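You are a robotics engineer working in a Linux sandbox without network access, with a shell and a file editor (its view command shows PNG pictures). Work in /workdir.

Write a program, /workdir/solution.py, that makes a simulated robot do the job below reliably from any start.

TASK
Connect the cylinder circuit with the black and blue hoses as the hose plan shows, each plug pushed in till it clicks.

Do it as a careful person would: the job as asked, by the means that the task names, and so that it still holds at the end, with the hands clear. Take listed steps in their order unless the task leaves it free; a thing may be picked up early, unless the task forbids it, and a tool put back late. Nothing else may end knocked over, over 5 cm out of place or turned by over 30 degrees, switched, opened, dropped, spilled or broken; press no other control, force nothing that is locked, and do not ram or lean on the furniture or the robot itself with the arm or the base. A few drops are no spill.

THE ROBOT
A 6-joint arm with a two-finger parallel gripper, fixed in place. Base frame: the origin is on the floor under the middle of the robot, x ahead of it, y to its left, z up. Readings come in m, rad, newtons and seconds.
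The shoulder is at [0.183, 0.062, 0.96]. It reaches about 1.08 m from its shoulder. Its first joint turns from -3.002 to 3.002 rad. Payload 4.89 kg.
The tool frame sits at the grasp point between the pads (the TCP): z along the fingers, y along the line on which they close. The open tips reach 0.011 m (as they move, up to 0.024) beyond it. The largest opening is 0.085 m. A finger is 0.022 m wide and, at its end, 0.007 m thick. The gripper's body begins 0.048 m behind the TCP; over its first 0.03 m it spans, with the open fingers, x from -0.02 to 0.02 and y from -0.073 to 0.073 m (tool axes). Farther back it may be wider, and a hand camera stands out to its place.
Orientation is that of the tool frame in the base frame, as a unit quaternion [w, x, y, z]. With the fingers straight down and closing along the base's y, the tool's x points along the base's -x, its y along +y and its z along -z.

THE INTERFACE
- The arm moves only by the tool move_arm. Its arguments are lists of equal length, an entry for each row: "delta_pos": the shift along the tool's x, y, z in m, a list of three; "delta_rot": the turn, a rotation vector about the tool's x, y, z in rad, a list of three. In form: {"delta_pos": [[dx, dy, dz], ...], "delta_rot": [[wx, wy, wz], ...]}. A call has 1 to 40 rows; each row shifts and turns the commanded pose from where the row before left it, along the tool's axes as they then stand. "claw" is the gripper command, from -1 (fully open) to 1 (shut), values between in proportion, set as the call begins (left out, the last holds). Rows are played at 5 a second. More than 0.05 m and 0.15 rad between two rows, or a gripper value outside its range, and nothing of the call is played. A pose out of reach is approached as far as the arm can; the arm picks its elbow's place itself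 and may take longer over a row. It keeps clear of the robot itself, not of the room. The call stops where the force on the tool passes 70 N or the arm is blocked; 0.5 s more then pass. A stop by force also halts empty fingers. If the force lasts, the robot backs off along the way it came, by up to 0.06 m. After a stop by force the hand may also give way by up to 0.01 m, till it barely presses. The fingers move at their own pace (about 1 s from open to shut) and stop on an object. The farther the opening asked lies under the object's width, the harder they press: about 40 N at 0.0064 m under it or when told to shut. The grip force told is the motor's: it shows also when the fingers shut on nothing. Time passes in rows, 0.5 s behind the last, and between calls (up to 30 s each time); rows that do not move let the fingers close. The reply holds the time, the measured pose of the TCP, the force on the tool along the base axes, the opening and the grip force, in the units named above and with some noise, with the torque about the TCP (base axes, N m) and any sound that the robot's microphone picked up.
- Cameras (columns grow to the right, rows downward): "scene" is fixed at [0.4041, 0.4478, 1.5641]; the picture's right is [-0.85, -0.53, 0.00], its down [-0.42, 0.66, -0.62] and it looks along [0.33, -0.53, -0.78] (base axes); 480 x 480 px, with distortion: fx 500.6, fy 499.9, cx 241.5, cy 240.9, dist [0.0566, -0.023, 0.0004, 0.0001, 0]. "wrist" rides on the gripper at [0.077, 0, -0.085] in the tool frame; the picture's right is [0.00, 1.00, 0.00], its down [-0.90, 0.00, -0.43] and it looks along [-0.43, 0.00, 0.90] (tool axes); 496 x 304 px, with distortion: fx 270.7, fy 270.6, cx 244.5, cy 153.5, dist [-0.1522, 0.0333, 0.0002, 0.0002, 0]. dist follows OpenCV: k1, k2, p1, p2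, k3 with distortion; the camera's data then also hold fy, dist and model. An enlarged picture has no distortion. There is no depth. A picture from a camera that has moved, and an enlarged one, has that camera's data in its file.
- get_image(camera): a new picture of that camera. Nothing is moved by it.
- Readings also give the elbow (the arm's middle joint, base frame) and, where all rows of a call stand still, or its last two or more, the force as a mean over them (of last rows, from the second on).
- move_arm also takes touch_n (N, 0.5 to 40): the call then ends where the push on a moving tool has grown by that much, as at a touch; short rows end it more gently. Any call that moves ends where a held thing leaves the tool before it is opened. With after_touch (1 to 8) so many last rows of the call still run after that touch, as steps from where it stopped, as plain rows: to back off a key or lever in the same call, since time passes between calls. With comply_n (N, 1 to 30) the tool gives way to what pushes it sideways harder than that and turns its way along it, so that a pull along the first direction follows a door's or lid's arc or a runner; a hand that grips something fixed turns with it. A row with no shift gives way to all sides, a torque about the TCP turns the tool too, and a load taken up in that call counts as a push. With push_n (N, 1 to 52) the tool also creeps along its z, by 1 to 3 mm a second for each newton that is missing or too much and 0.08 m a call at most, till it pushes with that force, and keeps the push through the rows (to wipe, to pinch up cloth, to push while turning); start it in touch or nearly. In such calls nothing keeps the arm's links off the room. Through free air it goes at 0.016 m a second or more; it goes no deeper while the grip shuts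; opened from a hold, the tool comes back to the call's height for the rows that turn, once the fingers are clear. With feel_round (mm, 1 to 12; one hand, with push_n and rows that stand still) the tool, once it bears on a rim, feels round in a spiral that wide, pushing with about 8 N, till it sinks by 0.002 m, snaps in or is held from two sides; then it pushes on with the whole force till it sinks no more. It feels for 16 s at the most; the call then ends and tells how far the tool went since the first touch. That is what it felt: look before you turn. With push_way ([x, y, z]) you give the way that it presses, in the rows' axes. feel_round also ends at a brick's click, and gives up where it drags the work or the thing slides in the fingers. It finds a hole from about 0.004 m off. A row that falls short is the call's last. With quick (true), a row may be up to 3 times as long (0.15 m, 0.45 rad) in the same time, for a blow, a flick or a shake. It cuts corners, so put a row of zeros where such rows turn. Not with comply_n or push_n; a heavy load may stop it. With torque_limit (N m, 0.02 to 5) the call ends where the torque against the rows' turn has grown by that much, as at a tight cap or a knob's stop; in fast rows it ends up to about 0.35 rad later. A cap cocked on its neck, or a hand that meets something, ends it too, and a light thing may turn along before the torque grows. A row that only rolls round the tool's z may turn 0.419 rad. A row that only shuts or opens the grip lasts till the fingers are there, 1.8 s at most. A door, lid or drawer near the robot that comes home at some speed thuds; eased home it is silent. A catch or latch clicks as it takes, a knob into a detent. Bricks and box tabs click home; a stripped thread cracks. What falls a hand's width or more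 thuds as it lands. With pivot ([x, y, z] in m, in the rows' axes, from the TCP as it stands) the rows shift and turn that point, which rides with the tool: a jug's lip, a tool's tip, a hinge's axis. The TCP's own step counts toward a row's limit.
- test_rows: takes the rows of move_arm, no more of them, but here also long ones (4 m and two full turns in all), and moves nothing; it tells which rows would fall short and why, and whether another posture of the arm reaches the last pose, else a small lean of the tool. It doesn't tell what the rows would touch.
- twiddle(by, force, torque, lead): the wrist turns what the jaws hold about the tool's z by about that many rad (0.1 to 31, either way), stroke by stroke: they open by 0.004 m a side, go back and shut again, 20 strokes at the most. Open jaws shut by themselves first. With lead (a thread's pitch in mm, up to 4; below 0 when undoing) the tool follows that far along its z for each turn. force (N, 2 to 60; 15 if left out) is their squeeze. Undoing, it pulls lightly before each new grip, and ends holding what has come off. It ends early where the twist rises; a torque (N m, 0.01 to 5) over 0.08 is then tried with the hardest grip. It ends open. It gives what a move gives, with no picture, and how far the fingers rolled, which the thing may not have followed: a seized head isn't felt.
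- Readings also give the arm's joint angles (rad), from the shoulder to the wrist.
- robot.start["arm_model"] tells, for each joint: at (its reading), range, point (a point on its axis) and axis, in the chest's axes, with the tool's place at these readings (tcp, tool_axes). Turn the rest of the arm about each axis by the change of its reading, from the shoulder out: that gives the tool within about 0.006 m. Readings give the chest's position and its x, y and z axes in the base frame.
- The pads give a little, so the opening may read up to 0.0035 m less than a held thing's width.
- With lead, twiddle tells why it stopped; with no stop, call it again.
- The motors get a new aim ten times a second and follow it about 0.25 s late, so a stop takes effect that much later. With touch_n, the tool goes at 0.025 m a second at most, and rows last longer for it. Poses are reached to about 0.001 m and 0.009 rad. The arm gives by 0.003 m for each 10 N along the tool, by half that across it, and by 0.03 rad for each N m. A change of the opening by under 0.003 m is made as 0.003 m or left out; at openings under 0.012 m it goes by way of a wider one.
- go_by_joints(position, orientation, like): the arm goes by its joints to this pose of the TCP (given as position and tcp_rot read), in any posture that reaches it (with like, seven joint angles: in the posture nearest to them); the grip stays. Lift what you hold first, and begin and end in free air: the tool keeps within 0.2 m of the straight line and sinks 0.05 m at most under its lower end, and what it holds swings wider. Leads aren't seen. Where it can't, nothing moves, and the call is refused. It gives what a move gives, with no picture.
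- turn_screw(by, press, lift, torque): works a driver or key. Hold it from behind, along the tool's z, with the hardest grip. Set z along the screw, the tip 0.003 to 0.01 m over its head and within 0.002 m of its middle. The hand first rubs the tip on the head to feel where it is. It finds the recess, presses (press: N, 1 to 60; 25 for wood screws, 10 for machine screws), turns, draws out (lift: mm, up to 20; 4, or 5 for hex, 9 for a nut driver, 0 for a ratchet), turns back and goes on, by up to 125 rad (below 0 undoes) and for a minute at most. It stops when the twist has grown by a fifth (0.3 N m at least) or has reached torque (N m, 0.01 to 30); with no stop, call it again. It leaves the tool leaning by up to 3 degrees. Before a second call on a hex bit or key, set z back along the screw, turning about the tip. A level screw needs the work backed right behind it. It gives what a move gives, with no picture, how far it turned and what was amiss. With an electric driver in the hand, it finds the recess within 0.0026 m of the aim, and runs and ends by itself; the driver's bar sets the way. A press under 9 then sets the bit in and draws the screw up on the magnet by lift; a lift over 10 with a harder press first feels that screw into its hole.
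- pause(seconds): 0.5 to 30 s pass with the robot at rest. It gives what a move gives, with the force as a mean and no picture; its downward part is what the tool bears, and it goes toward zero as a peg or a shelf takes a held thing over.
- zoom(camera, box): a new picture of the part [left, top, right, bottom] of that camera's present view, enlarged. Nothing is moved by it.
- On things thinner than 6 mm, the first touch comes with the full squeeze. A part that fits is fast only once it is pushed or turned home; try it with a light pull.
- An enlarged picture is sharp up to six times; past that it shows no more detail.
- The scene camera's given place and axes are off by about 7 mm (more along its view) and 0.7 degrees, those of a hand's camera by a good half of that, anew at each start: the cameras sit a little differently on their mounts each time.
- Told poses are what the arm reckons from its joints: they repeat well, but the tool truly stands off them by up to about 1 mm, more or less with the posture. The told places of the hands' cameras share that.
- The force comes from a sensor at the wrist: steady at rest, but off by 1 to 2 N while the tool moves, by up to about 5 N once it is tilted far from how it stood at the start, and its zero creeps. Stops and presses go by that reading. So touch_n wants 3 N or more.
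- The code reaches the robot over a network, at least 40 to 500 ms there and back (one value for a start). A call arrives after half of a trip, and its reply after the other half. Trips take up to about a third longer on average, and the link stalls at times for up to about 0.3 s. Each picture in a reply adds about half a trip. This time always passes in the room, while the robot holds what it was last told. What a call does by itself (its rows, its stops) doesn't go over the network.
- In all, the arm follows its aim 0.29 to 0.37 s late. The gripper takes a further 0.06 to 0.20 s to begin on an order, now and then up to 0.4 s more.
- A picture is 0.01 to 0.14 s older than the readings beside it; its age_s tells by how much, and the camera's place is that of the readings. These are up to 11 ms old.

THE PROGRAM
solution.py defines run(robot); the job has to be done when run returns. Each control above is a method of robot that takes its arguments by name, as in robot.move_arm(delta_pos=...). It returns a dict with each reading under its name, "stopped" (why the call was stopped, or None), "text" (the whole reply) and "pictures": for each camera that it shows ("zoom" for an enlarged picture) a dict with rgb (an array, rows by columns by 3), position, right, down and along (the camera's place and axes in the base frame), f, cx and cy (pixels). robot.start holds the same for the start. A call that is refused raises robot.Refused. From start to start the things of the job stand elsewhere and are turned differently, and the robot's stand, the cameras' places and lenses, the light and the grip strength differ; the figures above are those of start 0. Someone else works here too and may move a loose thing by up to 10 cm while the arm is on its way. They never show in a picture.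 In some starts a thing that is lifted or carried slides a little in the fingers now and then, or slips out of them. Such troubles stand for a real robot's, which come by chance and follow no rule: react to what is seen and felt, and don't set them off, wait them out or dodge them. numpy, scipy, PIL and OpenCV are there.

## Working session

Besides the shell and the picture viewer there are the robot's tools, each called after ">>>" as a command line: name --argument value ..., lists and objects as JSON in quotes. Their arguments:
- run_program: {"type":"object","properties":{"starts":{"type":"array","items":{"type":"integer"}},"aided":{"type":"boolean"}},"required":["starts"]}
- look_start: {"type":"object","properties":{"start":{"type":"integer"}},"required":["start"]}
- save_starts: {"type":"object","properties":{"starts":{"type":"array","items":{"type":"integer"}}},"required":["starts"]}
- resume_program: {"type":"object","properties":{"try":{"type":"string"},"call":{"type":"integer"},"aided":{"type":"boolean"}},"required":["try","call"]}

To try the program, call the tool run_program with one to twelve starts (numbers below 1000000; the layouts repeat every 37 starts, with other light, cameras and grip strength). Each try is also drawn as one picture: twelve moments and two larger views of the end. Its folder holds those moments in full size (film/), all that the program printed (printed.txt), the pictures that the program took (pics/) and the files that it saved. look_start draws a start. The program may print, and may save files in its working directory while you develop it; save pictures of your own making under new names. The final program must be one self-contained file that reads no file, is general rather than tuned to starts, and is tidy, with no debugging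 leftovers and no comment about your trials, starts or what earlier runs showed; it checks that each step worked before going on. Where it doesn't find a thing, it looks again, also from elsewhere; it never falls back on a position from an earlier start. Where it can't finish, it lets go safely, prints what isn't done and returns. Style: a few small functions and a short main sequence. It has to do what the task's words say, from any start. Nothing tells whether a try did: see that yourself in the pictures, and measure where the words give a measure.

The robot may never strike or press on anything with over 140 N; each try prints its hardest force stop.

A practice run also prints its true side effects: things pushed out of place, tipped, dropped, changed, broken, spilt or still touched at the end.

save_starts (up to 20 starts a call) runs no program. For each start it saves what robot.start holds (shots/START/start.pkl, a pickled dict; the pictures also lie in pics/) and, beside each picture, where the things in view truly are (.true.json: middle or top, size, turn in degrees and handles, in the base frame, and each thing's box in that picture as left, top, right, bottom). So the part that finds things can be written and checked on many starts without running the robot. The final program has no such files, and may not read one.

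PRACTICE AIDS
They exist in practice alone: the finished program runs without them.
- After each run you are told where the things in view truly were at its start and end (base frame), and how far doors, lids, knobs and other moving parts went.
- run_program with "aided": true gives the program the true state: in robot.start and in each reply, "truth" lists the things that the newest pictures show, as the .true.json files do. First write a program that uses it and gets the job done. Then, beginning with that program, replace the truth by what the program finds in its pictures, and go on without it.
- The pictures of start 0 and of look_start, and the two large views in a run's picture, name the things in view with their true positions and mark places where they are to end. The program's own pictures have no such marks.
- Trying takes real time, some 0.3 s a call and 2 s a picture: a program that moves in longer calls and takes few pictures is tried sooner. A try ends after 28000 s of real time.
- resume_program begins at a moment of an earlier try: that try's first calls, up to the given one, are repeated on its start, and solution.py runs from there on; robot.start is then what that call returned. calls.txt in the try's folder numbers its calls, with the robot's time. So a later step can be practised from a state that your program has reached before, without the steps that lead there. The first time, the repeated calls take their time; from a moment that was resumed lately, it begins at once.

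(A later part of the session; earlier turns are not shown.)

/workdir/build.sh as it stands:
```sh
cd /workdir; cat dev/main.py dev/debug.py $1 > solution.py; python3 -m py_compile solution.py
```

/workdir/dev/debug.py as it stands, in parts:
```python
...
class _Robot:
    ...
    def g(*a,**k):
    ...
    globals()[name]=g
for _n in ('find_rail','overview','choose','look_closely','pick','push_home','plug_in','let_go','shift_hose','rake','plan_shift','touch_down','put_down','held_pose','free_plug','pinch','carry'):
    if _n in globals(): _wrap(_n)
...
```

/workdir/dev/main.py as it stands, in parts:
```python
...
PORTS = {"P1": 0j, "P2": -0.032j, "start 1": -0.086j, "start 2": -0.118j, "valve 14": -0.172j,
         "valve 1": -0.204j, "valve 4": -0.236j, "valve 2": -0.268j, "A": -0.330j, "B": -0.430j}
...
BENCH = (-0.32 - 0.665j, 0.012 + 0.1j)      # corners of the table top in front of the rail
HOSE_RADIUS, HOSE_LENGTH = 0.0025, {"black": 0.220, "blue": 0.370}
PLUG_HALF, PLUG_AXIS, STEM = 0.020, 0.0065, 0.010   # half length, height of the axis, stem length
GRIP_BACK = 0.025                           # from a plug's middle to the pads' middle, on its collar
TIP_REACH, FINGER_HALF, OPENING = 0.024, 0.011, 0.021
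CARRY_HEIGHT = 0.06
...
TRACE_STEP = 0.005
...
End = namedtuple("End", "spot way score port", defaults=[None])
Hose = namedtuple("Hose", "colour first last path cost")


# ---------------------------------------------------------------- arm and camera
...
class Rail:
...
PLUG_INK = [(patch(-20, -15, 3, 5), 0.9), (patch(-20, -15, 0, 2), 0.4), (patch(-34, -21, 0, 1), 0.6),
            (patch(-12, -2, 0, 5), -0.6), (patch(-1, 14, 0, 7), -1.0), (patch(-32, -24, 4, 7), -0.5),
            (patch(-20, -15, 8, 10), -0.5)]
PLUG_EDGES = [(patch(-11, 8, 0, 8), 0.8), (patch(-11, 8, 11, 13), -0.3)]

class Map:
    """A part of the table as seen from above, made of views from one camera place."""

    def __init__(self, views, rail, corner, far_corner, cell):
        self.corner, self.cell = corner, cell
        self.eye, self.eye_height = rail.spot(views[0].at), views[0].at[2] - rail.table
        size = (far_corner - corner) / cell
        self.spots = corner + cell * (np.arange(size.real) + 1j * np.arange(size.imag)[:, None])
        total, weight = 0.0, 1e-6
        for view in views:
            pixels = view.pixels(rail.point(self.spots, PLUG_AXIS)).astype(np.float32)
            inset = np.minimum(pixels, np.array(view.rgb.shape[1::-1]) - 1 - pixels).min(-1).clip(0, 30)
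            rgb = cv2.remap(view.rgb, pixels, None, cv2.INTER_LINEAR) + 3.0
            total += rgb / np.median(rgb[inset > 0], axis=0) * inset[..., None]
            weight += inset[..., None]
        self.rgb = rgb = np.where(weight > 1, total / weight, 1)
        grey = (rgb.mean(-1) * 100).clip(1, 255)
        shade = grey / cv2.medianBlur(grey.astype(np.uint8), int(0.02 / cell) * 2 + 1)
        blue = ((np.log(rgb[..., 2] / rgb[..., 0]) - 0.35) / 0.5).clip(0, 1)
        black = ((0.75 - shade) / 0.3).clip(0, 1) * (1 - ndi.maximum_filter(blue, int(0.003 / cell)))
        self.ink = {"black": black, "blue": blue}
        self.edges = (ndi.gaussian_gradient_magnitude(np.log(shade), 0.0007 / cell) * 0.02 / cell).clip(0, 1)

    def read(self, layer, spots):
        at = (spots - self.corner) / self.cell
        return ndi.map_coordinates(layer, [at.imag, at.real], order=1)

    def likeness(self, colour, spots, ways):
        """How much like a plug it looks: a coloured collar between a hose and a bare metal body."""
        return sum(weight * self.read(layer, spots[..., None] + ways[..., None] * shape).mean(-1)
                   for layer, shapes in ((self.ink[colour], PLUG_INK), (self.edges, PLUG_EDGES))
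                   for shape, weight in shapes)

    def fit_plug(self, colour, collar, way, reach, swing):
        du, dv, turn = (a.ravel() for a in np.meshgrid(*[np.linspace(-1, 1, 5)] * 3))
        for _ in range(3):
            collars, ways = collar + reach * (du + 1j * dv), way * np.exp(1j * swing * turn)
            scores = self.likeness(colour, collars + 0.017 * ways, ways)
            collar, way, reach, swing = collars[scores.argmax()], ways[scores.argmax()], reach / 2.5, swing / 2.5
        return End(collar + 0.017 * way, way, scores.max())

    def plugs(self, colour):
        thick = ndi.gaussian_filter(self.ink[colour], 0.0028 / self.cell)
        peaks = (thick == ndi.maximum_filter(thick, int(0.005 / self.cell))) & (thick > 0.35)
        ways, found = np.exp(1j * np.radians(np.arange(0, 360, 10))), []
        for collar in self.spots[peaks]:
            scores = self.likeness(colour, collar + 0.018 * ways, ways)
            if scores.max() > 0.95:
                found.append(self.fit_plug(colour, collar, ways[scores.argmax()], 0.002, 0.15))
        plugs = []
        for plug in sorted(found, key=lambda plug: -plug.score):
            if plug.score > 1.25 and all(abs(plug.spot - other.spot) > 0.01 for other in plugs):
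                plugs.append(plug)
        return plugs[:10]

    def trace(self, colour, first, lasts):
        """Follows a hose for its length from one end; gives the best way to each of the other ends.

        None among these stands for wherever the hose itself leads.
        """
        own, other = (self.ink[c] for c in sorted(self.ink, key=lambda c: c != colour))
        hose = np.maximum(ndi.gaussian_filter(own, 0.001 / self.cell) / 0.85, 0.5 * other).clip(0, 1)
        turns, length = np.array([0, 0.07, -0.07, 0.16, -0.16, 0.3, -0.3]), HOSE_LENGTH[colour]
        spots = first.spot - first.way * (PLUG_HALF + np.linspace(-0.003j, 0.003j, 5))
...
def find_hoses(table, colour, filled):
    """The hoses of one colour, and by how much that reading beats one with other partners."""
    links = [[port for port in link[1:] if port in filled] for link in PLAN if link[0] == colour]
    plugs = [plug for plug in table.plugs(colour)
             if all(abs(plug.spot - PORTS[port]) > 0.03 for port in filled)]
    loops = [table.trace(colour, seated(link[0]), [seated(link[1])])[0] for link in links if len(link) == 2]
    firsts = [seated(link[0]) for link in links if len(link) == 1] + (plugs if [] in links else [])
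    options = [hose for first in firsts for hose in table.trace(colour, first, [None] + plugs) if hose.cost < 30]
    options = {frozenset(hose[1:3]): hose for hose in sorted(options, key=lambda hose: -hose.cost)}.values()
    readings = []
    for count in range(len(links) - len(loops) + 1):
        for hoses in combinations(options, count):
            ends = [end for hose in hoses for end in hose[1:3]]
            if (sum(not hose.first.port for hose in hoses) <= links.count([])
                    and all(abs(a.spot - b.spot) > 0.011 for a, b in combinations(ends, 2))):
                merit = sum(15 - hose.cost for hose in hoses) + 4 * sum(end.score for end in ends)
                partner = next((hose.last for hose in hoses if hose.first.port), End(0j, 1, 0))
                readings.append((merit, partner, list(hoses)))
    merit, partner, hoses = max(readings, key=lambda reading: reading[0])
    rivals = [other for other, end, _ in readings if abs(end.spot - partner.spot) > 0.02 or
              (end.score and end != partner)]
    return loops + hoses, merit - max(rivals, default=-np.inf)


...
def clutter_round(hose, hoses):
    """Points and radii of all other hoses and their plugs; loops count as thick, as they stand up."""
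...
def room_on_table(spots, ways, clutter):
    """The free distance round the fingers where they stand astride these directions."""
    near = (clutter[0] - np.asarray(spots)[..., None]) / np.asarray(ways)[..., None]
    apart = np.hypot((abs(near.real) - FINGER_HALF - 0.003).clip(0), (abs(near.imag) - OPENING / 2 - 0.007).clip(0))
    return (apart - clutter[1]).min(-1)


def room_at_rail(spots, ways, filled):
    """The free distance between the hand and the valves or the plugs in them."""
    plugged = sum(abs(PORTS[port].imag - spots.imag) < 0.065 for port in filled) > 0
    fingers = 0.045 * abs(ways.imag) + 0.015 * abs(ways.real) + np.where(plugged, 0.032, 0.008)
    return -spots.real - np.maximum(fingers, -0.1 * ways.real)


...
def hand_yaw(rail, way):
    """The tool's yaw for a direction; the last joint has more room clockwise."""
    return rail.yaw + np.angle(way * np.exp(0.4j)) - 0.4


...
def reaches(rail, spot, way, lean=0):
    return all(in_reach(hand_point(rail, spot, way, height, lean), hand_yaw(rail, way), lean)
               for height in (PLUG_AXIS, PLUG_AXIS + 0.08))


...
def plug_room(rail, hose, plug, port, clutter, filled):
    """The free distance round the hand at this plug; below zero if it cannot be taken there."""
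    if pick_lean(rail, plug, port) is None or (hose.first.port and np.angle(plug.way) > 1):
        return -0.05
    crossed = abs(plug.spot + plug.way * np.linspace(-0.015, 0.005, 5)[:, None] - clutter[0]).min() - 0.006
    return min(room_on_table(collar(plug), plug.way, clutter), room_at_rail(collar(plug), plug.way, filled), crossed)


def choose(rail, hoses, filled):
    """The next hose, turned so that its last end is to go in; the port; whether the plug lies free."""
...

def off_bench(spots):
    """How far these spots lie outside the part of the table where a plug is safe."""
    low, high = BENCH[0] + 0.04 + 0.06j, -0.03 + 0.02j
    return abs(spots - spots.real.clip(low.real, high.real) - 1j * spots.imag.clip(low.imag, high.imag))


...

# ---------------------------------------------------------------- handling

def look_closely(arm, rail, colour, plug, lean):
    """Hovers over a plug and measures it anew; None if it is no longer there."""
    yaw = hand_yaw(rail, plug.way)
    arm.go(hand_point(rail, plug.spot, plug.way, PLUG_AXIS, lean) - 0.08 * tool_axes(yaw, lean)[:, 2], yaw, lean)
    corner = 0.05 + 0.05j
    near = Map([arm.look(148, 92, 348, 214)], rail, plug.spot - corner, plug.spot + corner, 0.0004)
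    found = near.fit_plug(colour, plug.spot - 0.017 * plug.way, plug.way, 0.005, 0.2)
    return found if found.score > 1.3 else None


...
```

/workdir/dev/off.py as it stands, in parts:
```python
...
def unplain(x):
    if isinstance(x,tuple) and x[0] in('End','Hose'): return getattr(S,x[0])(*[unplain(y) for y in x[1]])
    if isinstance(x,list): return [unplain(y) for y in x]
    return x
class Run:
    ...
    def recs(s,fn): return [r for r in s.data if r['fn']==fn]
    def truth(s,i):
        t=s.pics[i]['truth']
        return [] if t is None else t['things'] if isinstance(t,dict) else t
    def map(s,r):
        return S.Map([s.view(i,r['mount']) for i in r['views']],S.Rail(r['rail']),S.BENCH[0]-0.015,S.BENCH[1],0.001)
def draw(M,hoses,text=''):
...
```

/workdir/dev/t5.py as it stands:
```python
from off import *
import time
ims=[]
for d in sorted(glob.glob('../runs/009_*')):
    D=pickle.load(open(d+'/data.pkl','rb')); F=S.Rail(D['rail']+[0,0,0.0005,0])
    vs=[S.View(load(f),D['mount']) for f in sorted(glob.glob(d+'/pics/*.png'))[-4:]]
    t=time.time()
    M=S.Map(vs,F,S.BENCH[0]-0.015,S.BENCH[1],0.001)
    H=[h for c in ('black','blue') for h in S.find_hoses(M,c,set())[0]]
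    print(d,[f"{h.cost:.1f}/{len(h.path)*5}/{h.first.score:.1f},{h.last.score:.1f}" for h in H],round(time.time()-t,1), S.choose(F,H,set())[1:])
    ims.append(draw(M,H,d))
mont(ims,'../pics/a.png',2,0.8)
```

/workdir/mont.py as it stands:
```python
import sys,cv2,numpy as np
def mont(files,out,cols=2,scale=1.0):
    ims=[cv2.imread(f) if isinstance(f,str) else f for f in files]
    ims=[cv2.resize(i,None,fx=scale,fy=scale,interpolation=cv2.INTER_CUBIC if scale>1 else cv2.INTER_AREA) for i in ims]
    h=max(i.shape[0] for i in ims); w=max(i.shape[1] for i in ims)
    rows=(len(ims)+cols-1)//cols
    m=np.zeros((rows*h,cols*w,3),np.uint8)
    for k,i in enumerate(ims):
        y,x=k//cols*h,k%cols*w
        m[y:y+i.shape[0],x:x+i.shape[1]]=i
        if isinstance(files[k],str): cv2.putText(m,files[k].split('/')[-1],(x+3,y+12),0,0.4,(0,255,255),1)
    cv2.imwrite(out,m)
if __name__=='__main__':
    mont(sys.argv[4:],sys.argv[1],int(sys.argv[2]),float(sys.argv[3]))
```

View /workdir/pics/a.png

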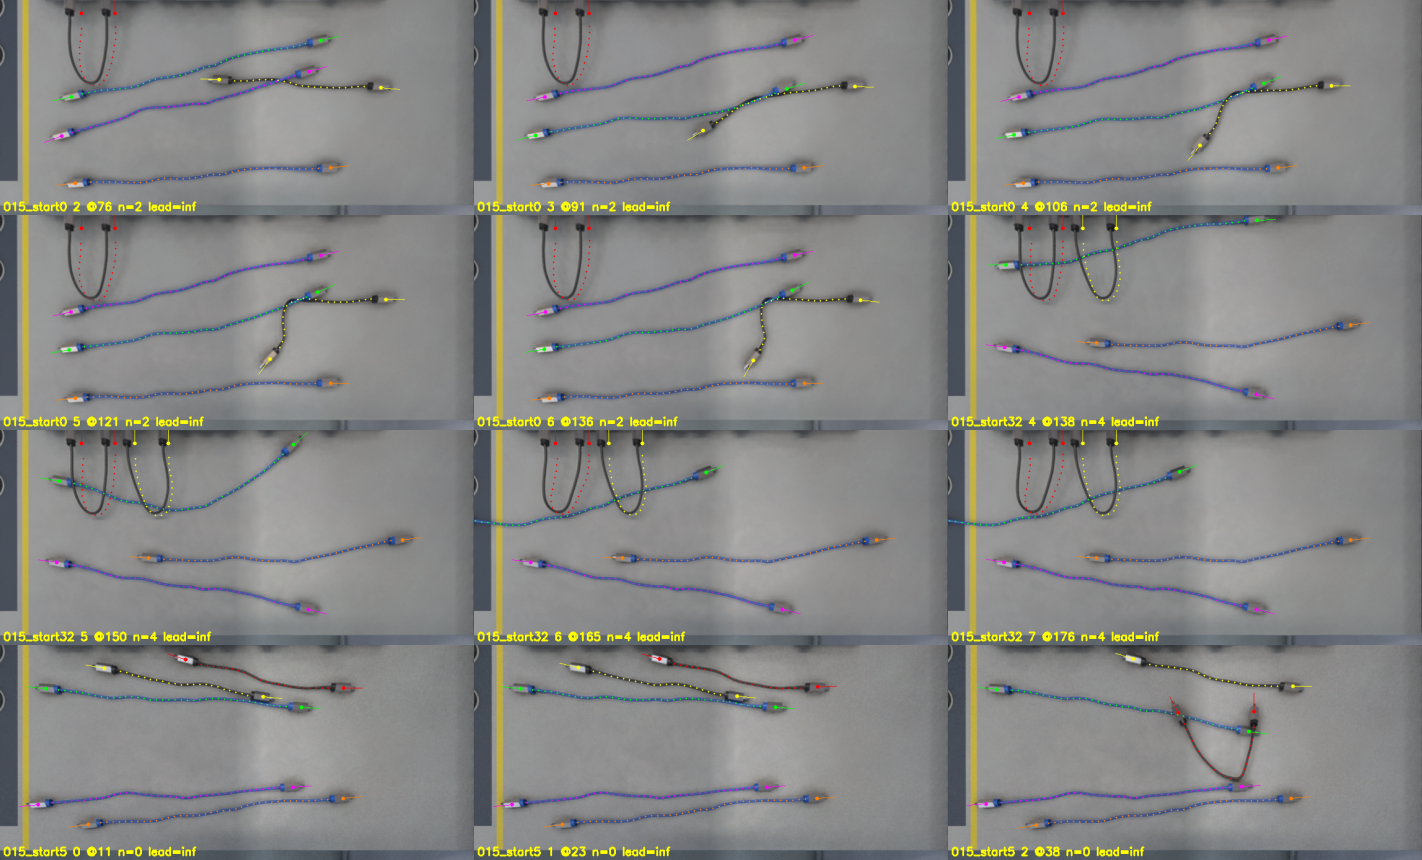

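```bash
cd /workdir; cat > dev/ed.py <<'E'
s=open('/workdir/dev/main.py').read()
def rep(a,b):
    global s
    assert s.count(a)==1,(s.count(a),a)
    s=s.replace(a,b)
def between(a,b,new):
    global s
    i=s.index(a); j=s.index(b,i) if b else len(s); s=s[:i]+new+s[j:]
def save(): open('/workdir/dev/main.py','w').write(s)
E
cd dev; python3 - <<'E'
from ed import *
between('def off_bench','# ---------------------------------------------------------------- handling','''def off_bench(spot):
    """How far a spot lies outside the part of the table where a plug is safe."""
    low, high = BENCH[0] + 0.04 + 0.06j, -0.03 + 0.02j
    return abs(spot - complex(np.clip(spot.real, low.real, high.real), np.clip(spot.imag, low.imag, high.imag)))


def direction(step):
    return np.exp(1j * np.angle(step))


def places_to_pinch(rail, hose, clutter, filled):
    """Points of a hose and its plugs that the hand can come to, each with a drawback."""
    body = np.array([-0.016, -0.011, -0.006, -0.001])
    line = np.r_[hose.first.spot + hose.first.way * body[::-1], hose.path, hose.last.spot + hose.last.way * body]
    ways = direction(ndi.gaussian_filter1d(line, 1.5, order=1, mode="nearest"))
    solid, runs = (clutter[0][clutter[1] > HOSE_RADIUS], PLUG_AXIS), TRACE_STEP * np.arange(len(line))
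    for spot, way, behind, ahead in zip(line, ways, runs, runs[::-1]):
        on_plug = (behind < 0.008 and hose.first.score) or (ahead < 0.008 and hose.last.score)
        sense = -1 if way.real < -0.4 else 1
        if ((on_plug or min(behind, ahead) > 0.035) and (behind > 0.1 or not hose.first.port) and spot.imag < 0.065
                and room_at_rail(spot, sense * way, filled) > 0 and reaches(rail, spot, sense * way)):
            blocked = room_on_table(spot, way, solid if on_plug else clutter) < 0.001
            drawback = 0.2 * blocked + 0.015 * (room_on_table(spot, way, clutter) < 0) + 0.01 * (not on_plug)
            yield Pinch(spot, way, sense, behind, ahead, drawback + 0.1 * min(ahead, 0.15))


def random_pull(hose, pinch, dice):
    """A new spot and direction for the pinched point and where the last plug would end; None if it pushes."""
    if hose.first.port:
        swing = dice.uniform(-0.1, 1.4)
        bend = swing * dice.uniform(1.2, 2.2)
        spot = hose.path[0] - 0.93 * (pinch.behind - 0.02) * np.sinc(bend / 2 / np.pi) * np.exp(1j * swing)
    else:
        spot = pinch.spot + dice.uniform(0.02, 0.3) * np.exp(2j * np.pi * dice.random())
    runs = np.array([0 if hose.first.port else pinch.behind, pinch.ahead])
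    to_ends = np.array([hose.first.spot, hose.last.spot]) - spot
    if any((runs > 0.07) & (abs(to_ends) < 0.95 * runs)):
        return None
    dragged = 1 - np.exp(-(runs / 0.08) ** 2)
    trails = dragged * direction(to_ends)
    way = -np.exp(1j * bend) if hose.first.port else direction(trails[1] - trails[0])
    plug_way = direction((1 - dragged[1]) * way + trails[1])
    return spot, way, End(spot + plug_way * pinch.ahead, plug_way, 0)


def plan_shift(rail, hose, port, clutter, filled, dice):
    """Where to pinch a hose and where to pull it so that its last plug comes free; None if nowhere."""
    pinches, options = list(places_to_pinch(rail, hose, clutter, filled)), []
    odds = np.exp([-pinch.drawback / 0.01 for pinch in pinches])
    for i in dice.choice(len(pinches), 1500, p=odds / odds.sum()) if pinches else ():
        pinch, pull = pinches[i], random_pull(hose, pinches[i], dice)
        if pull and off_bench(pull[0]) < 0.01:
            start, goal, plug = (pinch.spot, pinch.sense * pinch.way), (pull[0], pinch.sense * pull[1]), pull[2]
            turn = abs(hand_yaw(rail, goal[1]) - hand_yaw(rail, start[1]))
            if turn < 2.4 and reaches(rail, *goal) and room_at_rail(*goal, filled) > 0:
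                awkward = 0.03 * max(abs(hand_yaw(rail, plug.way) + 0.2) - 2.1, 0)
                merit = (min(plug_room(rail, hose, plug, port, clutter, filled), 0.03) - off_bench(plug.spot)
                         + min(room_on_table(*goal, clutter), 0.005) - pinch.drawback - awkward
                         - 0.05 * abs(goal[0] - pinch.spot) - 0.005 * turn)
                options.append((merit, (start, goal)))
    return max(options, key=lambda option: option[0], default=(0, None))[1]


''')
rep('Hose = namedtuple("Hose", "colour first last path cost")\n','Hose = namedtuple("Hose", "colour first last path cost")\nPinch = namedtuple("Pinch", "spot way sense behind ahead drawback")\n')
save()
E
cat > plan_test.py <<'E'
from off import *
import time
ims=[]
for d in sys.argv[3:]:
  d,_,sel=d.partition(':'); R=Run('/workdir/runs/'+d)
  for k in sel.split(','):
    rec=R.recs('overview')[int(k)]
    rail=S.Rail(rec['rail']); M=R.map(rec); H=unplain(rec['out'])[0]; t=time.time()
    h,port,free=S.choose(rail,H,rec['filled'])
    im=draw(M,H,f'{d} {k} {port} {bool(free)}'); hh,w=im.shape[:2]
    px=lambda z:(int(round(w-1-(z-M.corner).imag/M.cell)),int(round(hh-1-(z-M.corner).real/M.cell)))
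    for seed in range(2):
        sh=S.plan_shift(rail,h,port,S.clutter_round(h,H),rec['filled'],np.random.default_rng(seed))
        if sh:
            cv2.arrowedLine(im,px(sh[0][0]),px(sh[1][0]),(255,255,255),2,tipLength=0.08); cv2.line(im,px(sh[1][0]-0.02*sh[1][1]),px(sh[1][0]+0.02*sh[1][1]),(0,0,255),2)
    print(round((time.time()-t)/2,1),end=' ')
    ims.append(im)
mont(ims,'/workdir/pics/a.png',int(sys.argv[1]),float(sys.argv[2]))
E
python3 plan_test.py 3 0.62 015_start0:2,3,5 015_start32:4,5,6 015_start5:0,2,4,12 015_start28:3,9
```

```text
0.3 0.3 0.2 0.0 0.2 0.1 0.3 0.3 0.8 0.2 0.7 0.2 
```

View /workdir/pics/a.png

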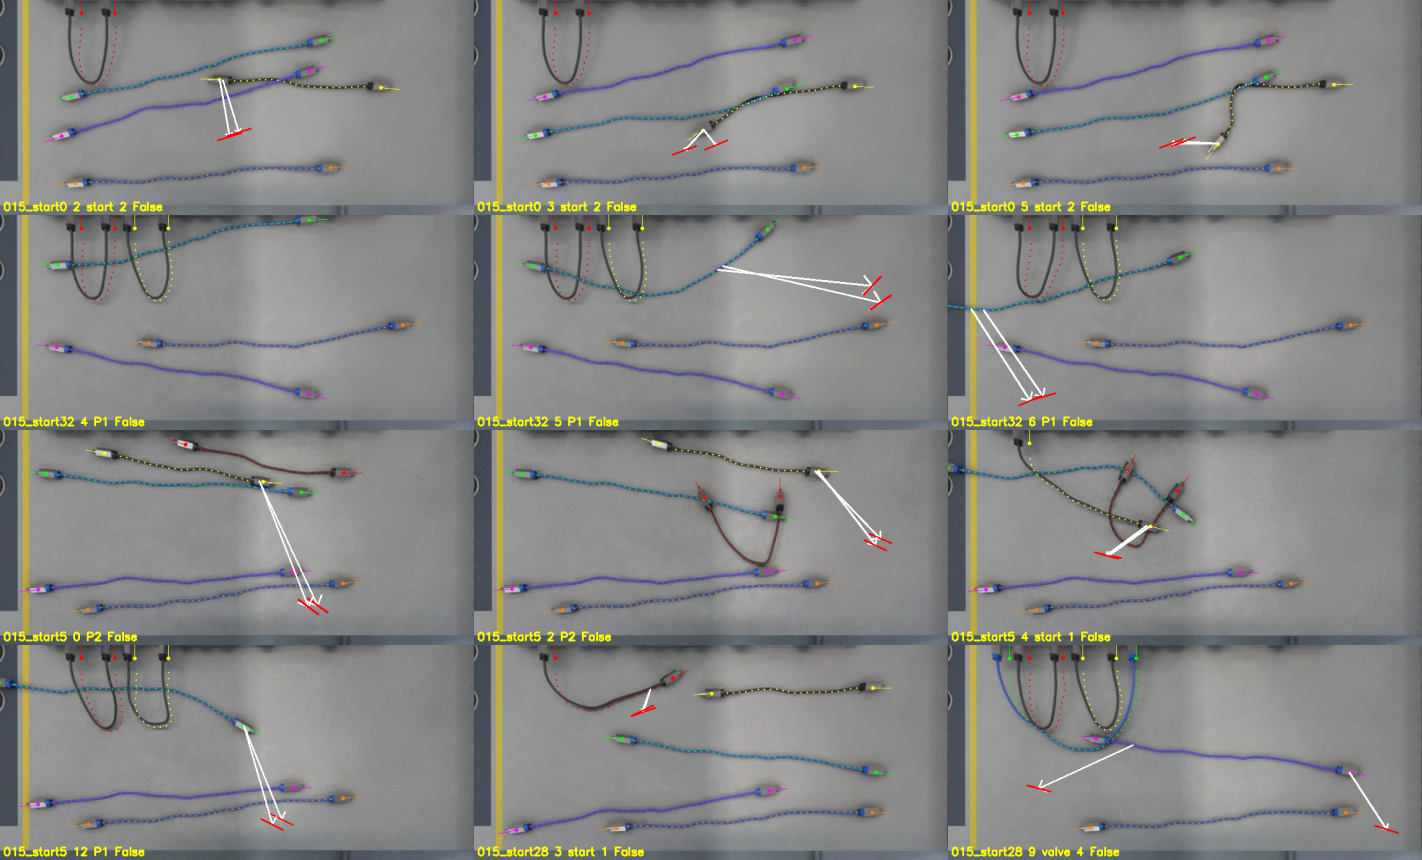

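```bash
cd /workdir/dev; sed -i "s/^for _n in (/for _n in (/" debug.py; cat > data.py <<'E'
from off import *
def true_plugs(R,rec):
    rail=S.Rail(rec['rail']); out=[]
    for i in rec['views']:
        for t in R.truth(i):
            if t['name'].endswith('plug'):
                m=t['middle']; z=rail.spot(m); c=t['name'].split()[0]
                if all(abs(z-o[1])>0.002 or o[0]!=c for o in out): out.append((c,z,m[2]-0.74))
    return out
def overviews(pats):
    for pat in pats:
        for d in sorted(glob.glob('/workdir/runs/'+pat)):
            R=Run(d)
            for k,rec in enumerate(R.recs('overview')):
                if R.truth(rec['views'][0]) or R.truth(rec['views'][-1]): yield d.split('/')[-1],k,R,rec
def crop(M,layer,spot,way,scale=3):
    u,v=np.meshgrid(np.arange(-50,30,1/scale),np.arange(-18,18,1/scale)); z=spot+way*(u+1j*v)/1000
    if layer.ndim==3: return np.dstack([M.read(layer[...,c],z) for c in (2,1,0)])
    return np.dstack([M.read(layer,z)]*3)
E
cat > t6.py <<'E'
from data import *
rows=[]
for d,k,R,rec in overviews(['014_*','015_*']):
    M=R.map(rec)
    for c,z,h in true_plugs(R,rec):
        if h>0.02 or z.imag>0.07: continue
        ways=np.exp(1j*np.radians(np.arange(0,360,6))); sp=z+np.array([0,.002,-.002,.002j,-.002j])[:,None]+0*ways
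        sc=M.likeness(c,sp,ways+0*sp); i,j=np.unravel_index(sc.argmax(),sc.shape)
        p=M.fit_plug(c,sp[i,j]-0.017*ways[j],ways[j],0.002,0.15)
        im=np.vstack([(crop(M,M.rgb,p.spot,p.way,2)*140).clip(0,255),crop(M,M.ink[c],p.spot,p.way,2)*255]).astype(np.uint8).copy()
        cv2.putText(im,f'{p.score:.2f} {d[9:]}/{k} {abs(p.spot-z)*1000:.0f}',(2,12),0,0.4,(0,255,255),1)
        rows.append((c,p.score,im,d,z))
for c in('black','blue'):
    s=np.array([r[1] for r in rows if r[0]==c]); print(c,len(s),np.percentile(s,[0,2,5,25,50]))
sel=[]
for c,n in(('black',24),('blue',8)):
    got=[]
    for r in sorted([r for r in rows if r[0]==c],key=lambda r:r[1]):
        if all(r[3]!=g[3] or abs(r[4]-g[4])>0.004 for g in got) and len(got)<n: got.append(r)
    sel+=got
mont([r[2] for r in sel],'../pics/a.png',8,1.0)
E
python3 -c "
from off import *
R=Run('../runs/015_start5'); print(R.truth(R.recs('overview')[0]['views'][0])[:2]); print(cv2.imdecode(R.pics[8]['png'],1).shape)"; python3 t6.py
```

```text
[{'name': 'black hose', 'centre': [0.869, -0.137, 0.743], 'corners': [[0.889, -0.029, 0.746], [0.889, -0.029, 0.746], [0.849, -0.245, 0.746], [0.849, -0.245, 0.746]], 'top_z': 0.746}, {'name': 'black hose plug', 'centre': [0.892, -0.009, 0.746], 'size': [0.013, 0.015, 0.04], 'yaw': 160.0, 'tilt': 90, 'foot_top_z': [0.74, 0.753]}]
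(305, 496, 3)Traceback (most recent call last):
  File "/workdir/dev/t6.py", line 5, in <module>
    for c,z,h in true_plugs(R,rec):
                 ~~~~~~~~~~^^^^^^^
  File "/workdir/dev/data.py", line 7, in true_plugs
    m=t['middle']; z=rail.spot(m); c=t['name'].split()[0]
      ~^^^^^^^^^^
KeyError: 'middle'
```

View /workdir/pics/a.png

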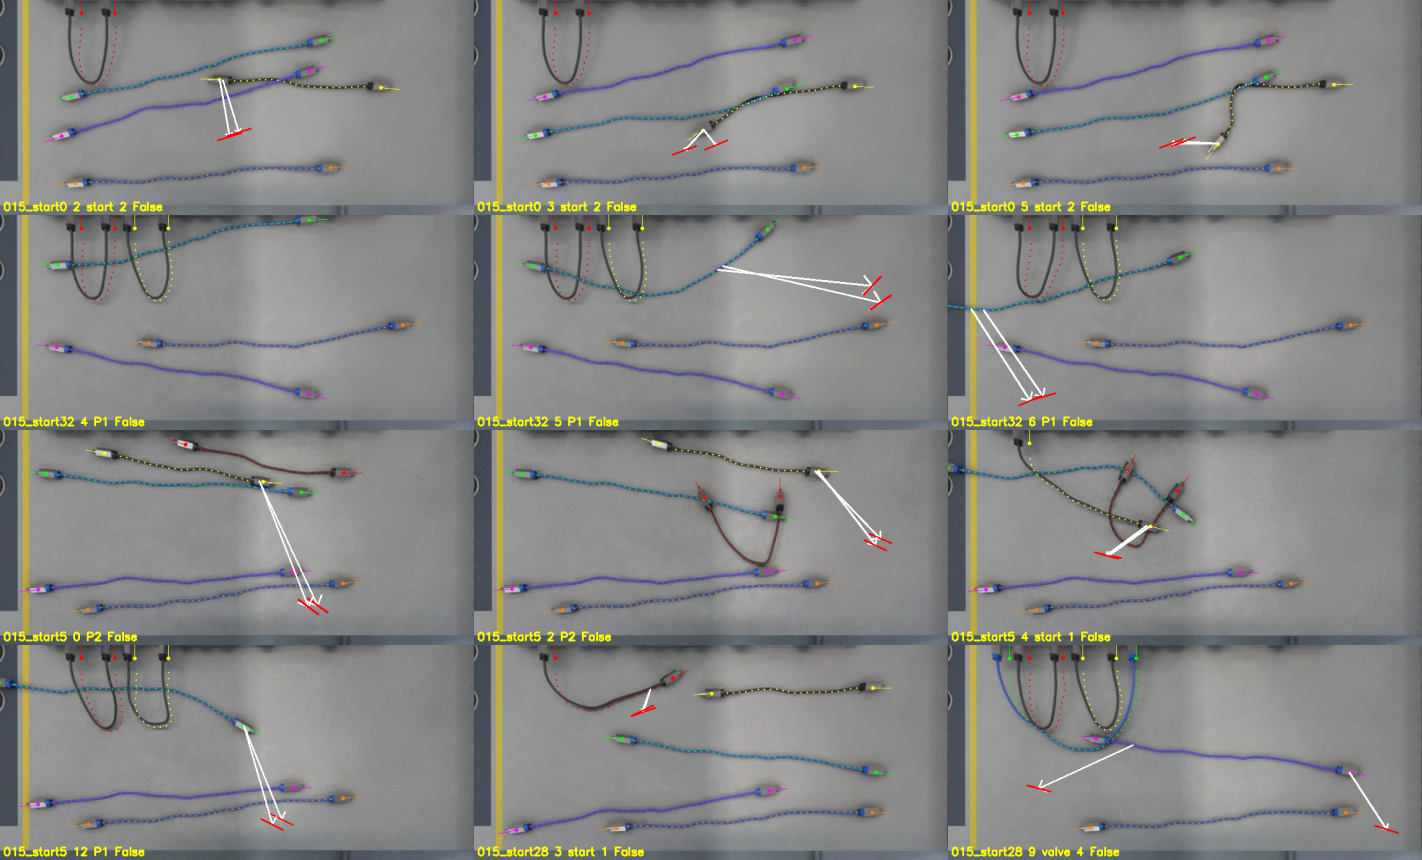

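```bash
cd /workdir/dev; python3 - <<'E'
s=open('data.py').read()
i=s.index('def true_plugs'); j=s.index('def overviews')
s=s[:i]+'''def true_plugs(R,rec):
    """colour, spot, way (None if unknown), height"""
    rail=S.Rail(rec['rail']); out=[]; T=[t for i in rec['views'] for t in R.truth(i)]
    ends=np.array([c for t in T if t['name'].endswith('hose') for c in t['corners']]).reshape(-1,3)
    for t in T:
        if t['name'].endswith('plug'):
            m=np.array(t['centre']); z=rail.spot(m); c=t['name'].split()[0]
            if all(abs(z-o[1])>0.003 or o[0]!=c for o in out):
                dd=abs(np.linalg.norm(ends-m,axis=1)-0.02); way=None
                if len(dd) and dd.min()<0.0016: way=S.direction(z-rail.spot(ends[dd.argmin()]))
                out.append((c,z,way,m[2]-0.74))
    return out
'''+s[j:]
open('data.py','w').write(s)
E
cat > t6.py <<'E'
from data import *
rows=[]; unk=0
for d,k,R,rec in overviews(sys.argv[1:]):
    M=R.map(rec); found={c:M.plugs(c) for c in('black','blue')}
    for c,z,way,h in true_plugs(R,rec):
        if h>0.02 or z.imag>0.07: continue
        if way is None: unk+=1; continue
        p=M.fit_plug(c,z-0.017*way,way,0.003,0.15)
        det=any(abs(q.spot-z)<0.006 for q in found[c])
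        im=np.vstack([(crop(M,M.rgb,p.spot,p.way,2)*140).clip(0,255),crop(M,M.ink[c],p.spot,p.way,2)*255]).astype(np.uint8).copy()
        cv2.putText(im,f'{p.score:.2f} {d[9:]}/{k} {abs(p.spot-z)*1000:.0f} {"" if det else "MISS"}',(2,12),0,0.4,(0,255,255),1)
        rows.append((c,p.score-(not det),im,d,z))
for c in('black','blue'):
    s=np.array([r[1] for r in rows if r[0]==c]); print(c,len(s),np.percentile(s,[0,2,5,25,50]),unk)
sel=[]
for c,n in(('black',24),('blue',8)):
    got=[]
    for r in sorted([r for r in rows if r[0]==c],key=lambda r:r[1]):
        if all(r[3]!=g[3] or abs(r[4]-g[4])>0.004 for g in got) and len(got)<n: got.append(r)
    sel+=got
mont([r[2] for r in sel],'../pics/a.png',8,1.0)
E
python3 t6.py '014_*' '015_*'
```

```text
black 114 [0.5155 0.8614 1.4229 1.8377 1.9562] 0
blue 408 [1.8553 1.9604 2.0055 2.109  2.173 ] 0
```

View /workdir/pics/a.png

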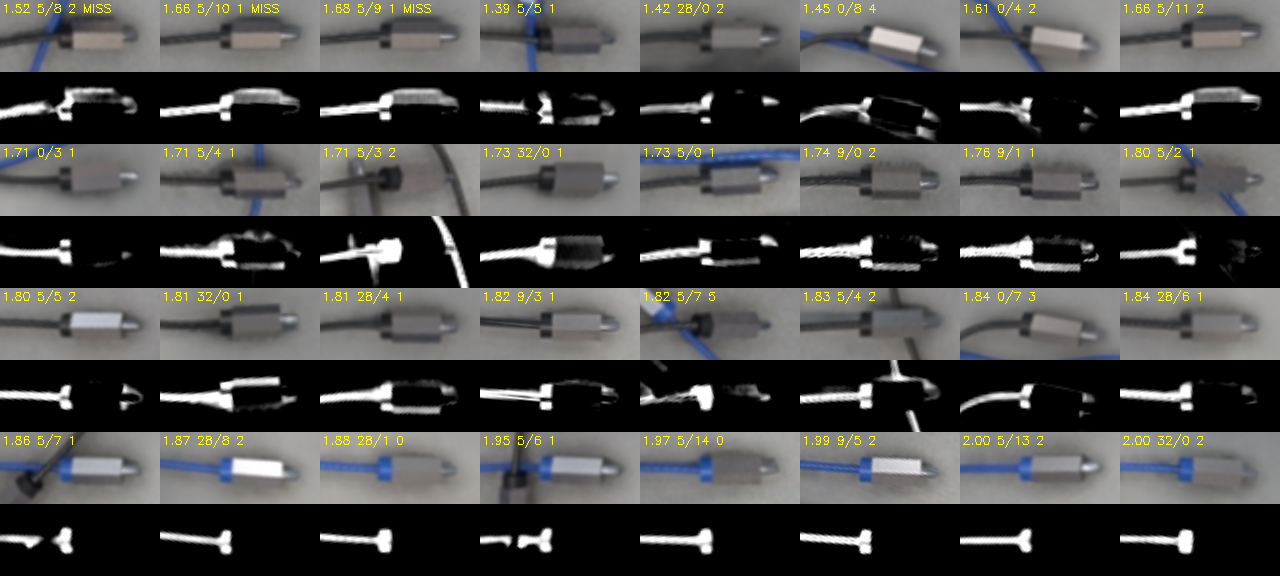

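```bash
cd /workdir/dev; python3 - <<'E'
from ed import *
between('    def plugs(','    def trace(','''    def plugs(self, colour):
        ways = np.exp(1j * np.radians(np.arange(0, 360, 10)))
        scores = np.array([cv2.filter2D(self.ink[colour], -1, stencil(PLUG_INK, way / self.cell))
                           + cv2.filter2D(self.edges, -1, stencil(PLUG_EDGES, way / self.cell)) for way in ways])
        best, way = scores.max(0), ways[scores.argmax(0)]
        peaks = (best == ndi.maximum_filter(best, int(0.015 / self.cell))) & (best > 1.1)
        plugs = [self.fit_plug(colour, End(*pose, 0), 0.002, 0.15) for pose in zip(self.spots[peaks], way[peaks])]
        return sorted((plug for plug in plugs if plug.score > 1.3), key=lambda plug: -plug.score)[:10]

''')
between('    def fit_plug(','    def plugs(','''    def fit_plug(self, colour, guess, reach, swing):
        du, dv, turn = (a.ravel() for a in np.meshgrid(*[np.linspace(-1, 1, 5)] * 3))
        for shrink in (1, 0.4, 0.16):
            ways = guess.way * np.exp(1j * shrink * swing * turn)
            spots = guess.spot + shrink * reach * (du + 1j * dv) + 0.017 * (ways - guess.way)
            scores = self.likeness(colour, spots, ways)
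            guess = End(spots[scores.argmax()], ways[scores.argmax()], scores.max())
        return guess

''')
rep("near.fit_plug(colour, plug.spot - 0.017 * plug.way, plug.way, 0.005, 0.2)","near.fit_plug(colour, plug, 0.005, 0.2)")
rep('''class Map:''','''def stencil(shapes, scale):
    """The weighted patches as a filter, turned and scaled to a map's cells."""
    spots = np.concatenate([shape * scale for shape, _ in shapes])
    weights = np.concatenate([np.full(len(shape), weight / len(shape)) for shape, weight in shapes])
    return np.histogram2d(spots.imag, spots.real, [np.arange(-35.5, 36)] * 2, weights=weights)[0]


class Map:''')
save()
E
cat > t7.py <<'E'
from data import *
import time
P=[];N=[]; miss=0
for d,k,R,rec in overviews(sys.argv[1:]):
    M=R.map(rec); t=time.time(); found={c:M.plugs(c) for c in('black','blue')}; t=time.time()-t
    T=true_plugs(R,rec)
    for c,z,way,h in T:
        if h<0.02 and z.imag<0.07 and not any(abs(q.spot-z)<0.007 for q in found[c]): miss+=1; print('miss',d,k,c,np.round(z,3))
    for c in found:
        for p in found[c]:
            if any(abs(p.spot-S.PORTS[q])<0.03 for q in rec['filled']): continue
            m=min([o for o in T if o[0]==c],key=lambda o:abs(o[1]-p.spot)); e=m[1]-p.spot
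            im=np.vstack([(crop(M,M.rgb,p.spot,p.way,2)*140).clip(0,255),crop(M,M.ink[c],p.spot,p.way,2)*255]).astype(np.uint8).copy()
            cv2.putText(im,f'{p.score:.2f} {d[9:]}/{k} {abs(e)*1000:.0f}',(2,12),0,0.4,(0,255,255),1)
            (P if abs(e)<0.007 else N).append((c,p.score,im,d,p.spot,abs(e),abs(np.angle(p.way/(m[2] or p.way)))))
print('time',t,'miss',miss)
for c in('black','blue'):
    print(c,'true',np.percentile([r[1] for r in P if r[0]==c],[0,2,5,25,50]),'err',np.percentile([r[5] for r in P if r[0]==c],[50,95,100]),np.percentile([r[6] for r in P if r[0]==c],[50,95,100]))
    s=[r[1] for r in N if r[0]==c]; print(c,'false',len(s),np.sort(s)[::-1][:12])
got=[]
for r in sorted(N,key=lambda r:-r[1]):
    if all(r[3]!=g[3] or abs(r[4]-g[4])>0.004 for g in got) and len(got)<24: got.append(r)
mont([r[2] for r in got],'../pics/a.png',8,1.0)
E
python3 t7.py '014_*' '015_*'; python3 t5.py | cut -c1-200
```

```text
miss 014_start0 8 black (-0.196-0.134j)
miss 015_start5 4 black (-0.088-0.269j)
miss 015_start5 6 black (-0.087-0.269j)
time 2.9657230377197266 miss 3
black true [1.3848 1.534  1.6729 1.846  1.9625] err [0.0017 0.0039 0.0054] [0.0485 0.1512 0.2815]
black false 272 [1.848  1.8438 1.8192 1.816  1.8115 1.7973 1.7971 1.7964 1.796  1.7946 1.7935 1.7898]
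blue true [1.8551 1.9495 2.0033 2.1085 2.1738] err [0.0018 0.0037 0.0051] [0.0312 0.0892 0.1611]
blue false 283 [1.9907 1.9874 1.985  1.9832 1.964  1.9605 1.9574 1.9522 1.9385 1.7923 1.7716 1.7673]
../runs/009_start17 ['2.9/220/1.6,1.9', '2.3/220/1.8,2.0', '4.4/375/2.3,2.2', '2.7/375/2.1,2.3', '2.5/375/2.0,2.2'] 4.4 ('P2', np.True_)
../runs/009_start25 ['2.9/220/1.9,2.3', '1.9/220/1.7,2.1', '11.1/375/2.3,2.1', '6.1/375/2.2,2.1', '5.9/375/2.3,1.9'] 3.8 ('P2', np.True_)
../runs/009_start26 ['5.8/220/1.8,2.2', '2.4/220/2.2,1.8', '16.1/375/2.1,2.2', '12.5/375/2.1,2.1', '8.3/375/2.1,2.0'] 3.9 ('P2', np.True_)
../runs/009_start28 ['6.4/220/2.1,1.5', '1.4/220/1.9,2.2', '7.5/375/2.1,2.3', '6.1/375/2.2,1.9', '4.5/375/2.2,2.1'] 3.7 ('P2', np.False_)
../runs/009_start31 ['10.6/215/1.8,0.0', '3.2/220/1.8,2.2', '21.4/375/2.1,1.8', '17.0/375/2.2,2.2', '12.1/375/2.1,2.3'] 3.8 ('P2', 0.0)
../runs/009_start32 ['1.8/220/1.8,1.9', '1.4/220/2.1,1.8', '9.5/375/2.2,2.2', '7.5/375/2.2,2.2', '7.2/375/2.0,2.2'] 3.8 ('P2', np.True_)
../runs/009_start5 ['3.1/220/2.1,2.1', '2.2/220/2.2,1.8', '9.1/370/2.1,2.3', '6.0/375/2.1,2.3', '5.6/375/2.2,2.1'] 3.9 ('P2', np.False_)
../runs/009_start9 ['1.9/220/2.1,1.9', '1.1/220/1.8,2.0', '3.5/375/2.2,2.2', '2.8/375/2.2,2.0', '2.6/375/2.1,2.2'] 4.2 ('P2', np.True_)
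```

```bash
cd /workdir/dev; sed -i "s/if any(abs(p.spot-S.PORTS\[q\])<0.03 for q in rec\['filled'\]): continue/if any(abs(p.spot-S.PORTS[q])<0.04 for q in rec['filled']): continue/" t7.py; python3 t7.py '015_*'
```

```text
miss 015_start5 4 black (-0.088-0.269j)
miss 015_start5 6 black (-0.087-0.269j)
time 3.027500867843628 miss 2
black true [1.3848 1.4839 1.6674 1.8368 1.9609] err [0.0015 0.0039 0.0054] [0.045  0.1411 0.1874]
black false 108 [1.7263 1.7108 1.7079 1.7079 1.7023 1.6981 1.6979 1.6928 1.6866 1.6793 1.6723 1.6707]
blue true [1.8551 1.9069 1.9846 2.0948 2.1668] err [0.0018 0.0038 0.0051] [0.0326 0.0872 0.1611]
blue false 215 [1.9907 1.9874 1.985  1.9832 1.964  1.9605 1.9574 1.9522 1.9385 1.7923 1.7716 1.7673]
```

View /workdir/pics/a.png

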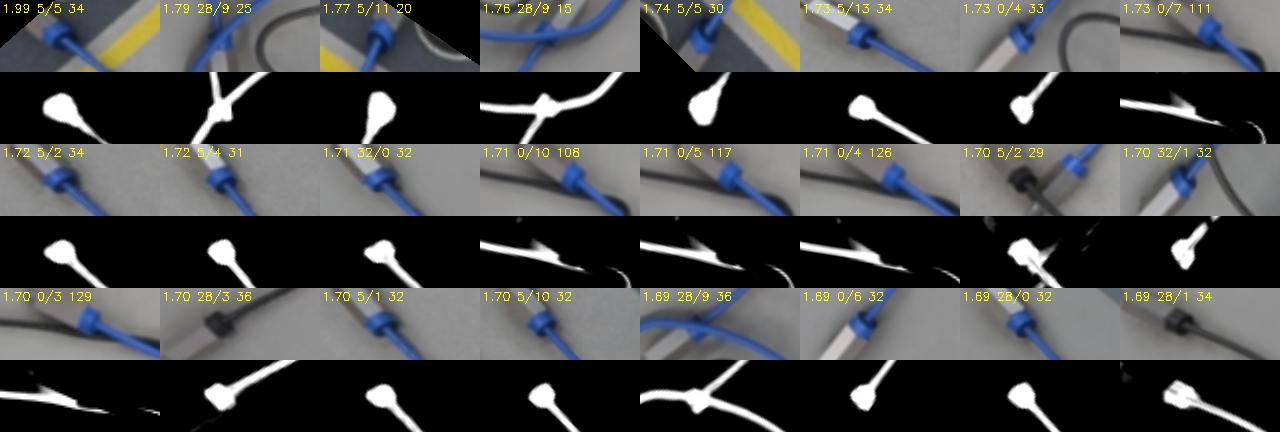

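```bash
cd /workdir/dev; python3 - <<'E'
from ed import *
rep("spots = np.concatenate([shape * scale for shape, _ in shapes])","spots = np.concatenate([(shape + COLLAR) * scale for shape, _ in shapes])")
rep('"""The weighted patches as a filter, turned and scaled to a map\'s cells."""','"""The weighted patches as a filter about the collar, turned and scaled to a map\'s cells."""')
rep("PLUG_HALF, PLUG_AXIS, STEM = 0.020, 0.0065, 0.010   # half length, height of the axis, stem length\n","PLUG_HALF, PLUG_AXIS, STEM = 0.020, 0.0065, 0.010   # half length, height of the axis, stem length\nCOLLAR = 0.017                              # from a plug's middle back to its coloured collar\n")
rep("0.017 * (ways - guess.way)","COLLAR * (ways - guess.way)")
rep('''        peaks = (best == ndi.maximum_filter(best, int(0.015 / self.cell))) & (best > 1.1)
        plugs = [self.fit_plug(colour, End(*pose, 0), 0.002, 0.15) for pose in zip(self.spots[peaks], way[peaks])]
''','''        peaks = (best == ndi.maximum_filter(best, int(0.015 / self.cell))) & (best > 1.2)
        plugs = [self.fit_plug(colour, End(spot + COLLAR * way, way, 0), 0.002, 0.15)
                 for spot, way in zip(self.spots[peaks], way[peaks])]
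''')
rep("self.rgb = rgb = np.where(weight > 1, total / weight, 1)","self.rgb = rgb = np.where(weight > 1, total / weight, 1).astype(np.float32)")
rep("return sorted((plug for plug in plugs if plug.score > 1.3), key=lambda plug: -plug.score)[:10]","return sorted((plug for plug in plugs if plug.score > 1.3), key=lambda plug: -plug.score)")
rep("if all(abs(plug.spot - PORTS[port]) > 0.03 for port in filled)]","if all(abs(plug.spot - PORTS[port]) > 0.035 for port in filled)][:9]")
save()
E
python3 t7.py '015_*'; cp ../pics/a.png ../pics/b.png; python3 t5.py | cut -c1-200; cd ..; sh build.sh
```

```text
time 2.7208144664764404 miss 0
black true [1.39   1.4142 1.5526 1.8253 1.9588] err [0.0016 0.0041 0.0054] [0.045  0.1392 0.1814]
black false 54 [1.7266 1.7108 1.7086 1.7077 1.6981 1.6725 1.6646 1.6629 1.5991 1.5842 1.49   1.4668]
blue true [1.8553 1.9114 1.9879 2.0975 2.1669] err [0.0018 0.0037 0.0054] [0.0314 0.0911 0.1731]
blue false 55 [1.9907 1.9876 1.9849 1.983  1.9643 1.9606 1.9577 1.9526 1.9385 1.6548 1.6369 1.6191]
../runs/009_start17 ['3.2/220/1.9,0.0', '2.2/220/2.0,1.8', '4.4/375/2.3,2.2', '2.4/375/2.1,2.3', '2.5/375/2.0,2.2'] 4.5 ('P2', np.True_)
../runs/009_start25 ['3.0/220/2.3,1.9', '1.9/220/1.7,2.1', '11.7/375/2.1,2.3', '6.4/375/1.9,2.3', '6.0/375/2.2,2.1'] 3.6 ('P2', np.True_)
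../runs/009_start26 ['5.8/220/1.8,2.2', '2.4/220/2.2,1.8', '16.0/375/2.1,2.2', '12.5/375/2.1,2.1', '8.3/375/2.1,2.0'] 3.9 ('P2', np.True_)
../runs/009_start28 ['6.4/220/2.1,1.5', '1.4/220/1.9,2.2', '7.1/375/2.3,2.1', '6.1/375/2.2,1.9', '4.9/375/2.2,2.1'] 3.4 ('P2', np.False_)
../runs/009_start31 ['12.1/220/1.4,2.2', '3.2/220/1.8,2.2', '21.5/375/2.1,1.8', '17.1/375/2.2,2.2', '12.0/375/2.3,2.1'] 3.9 ('P2', np.True_)
../runs/009_start32 ['1.7/220/1.8,1.9', '1.7/220/1.8,2.1', '9.5/375/2.2,2.2', '7.7/375/2.2,2.2', '7.3/375/2.0,2.2'] 3.5 ('P2', np.True_)
../runs/009_start5 ['3.1/220/2.1,2.1', '1.9/220/2.2,1.8', '9.1/370/2.1,2.3', '6.0/375/2.1,2.3', '5.2/375/2.2,2.1'] 3.7 ('P2', np.False_)
../runs/009_start9 ['1.9/220/2.1,1.9', '1.1/220/1.8,2.0', '3.4/375/2.2,2.2', '2.8/375/2.2,2.1', '2.8/375/2.2,2.0'] 3.6 ('P2', np.True_)
```

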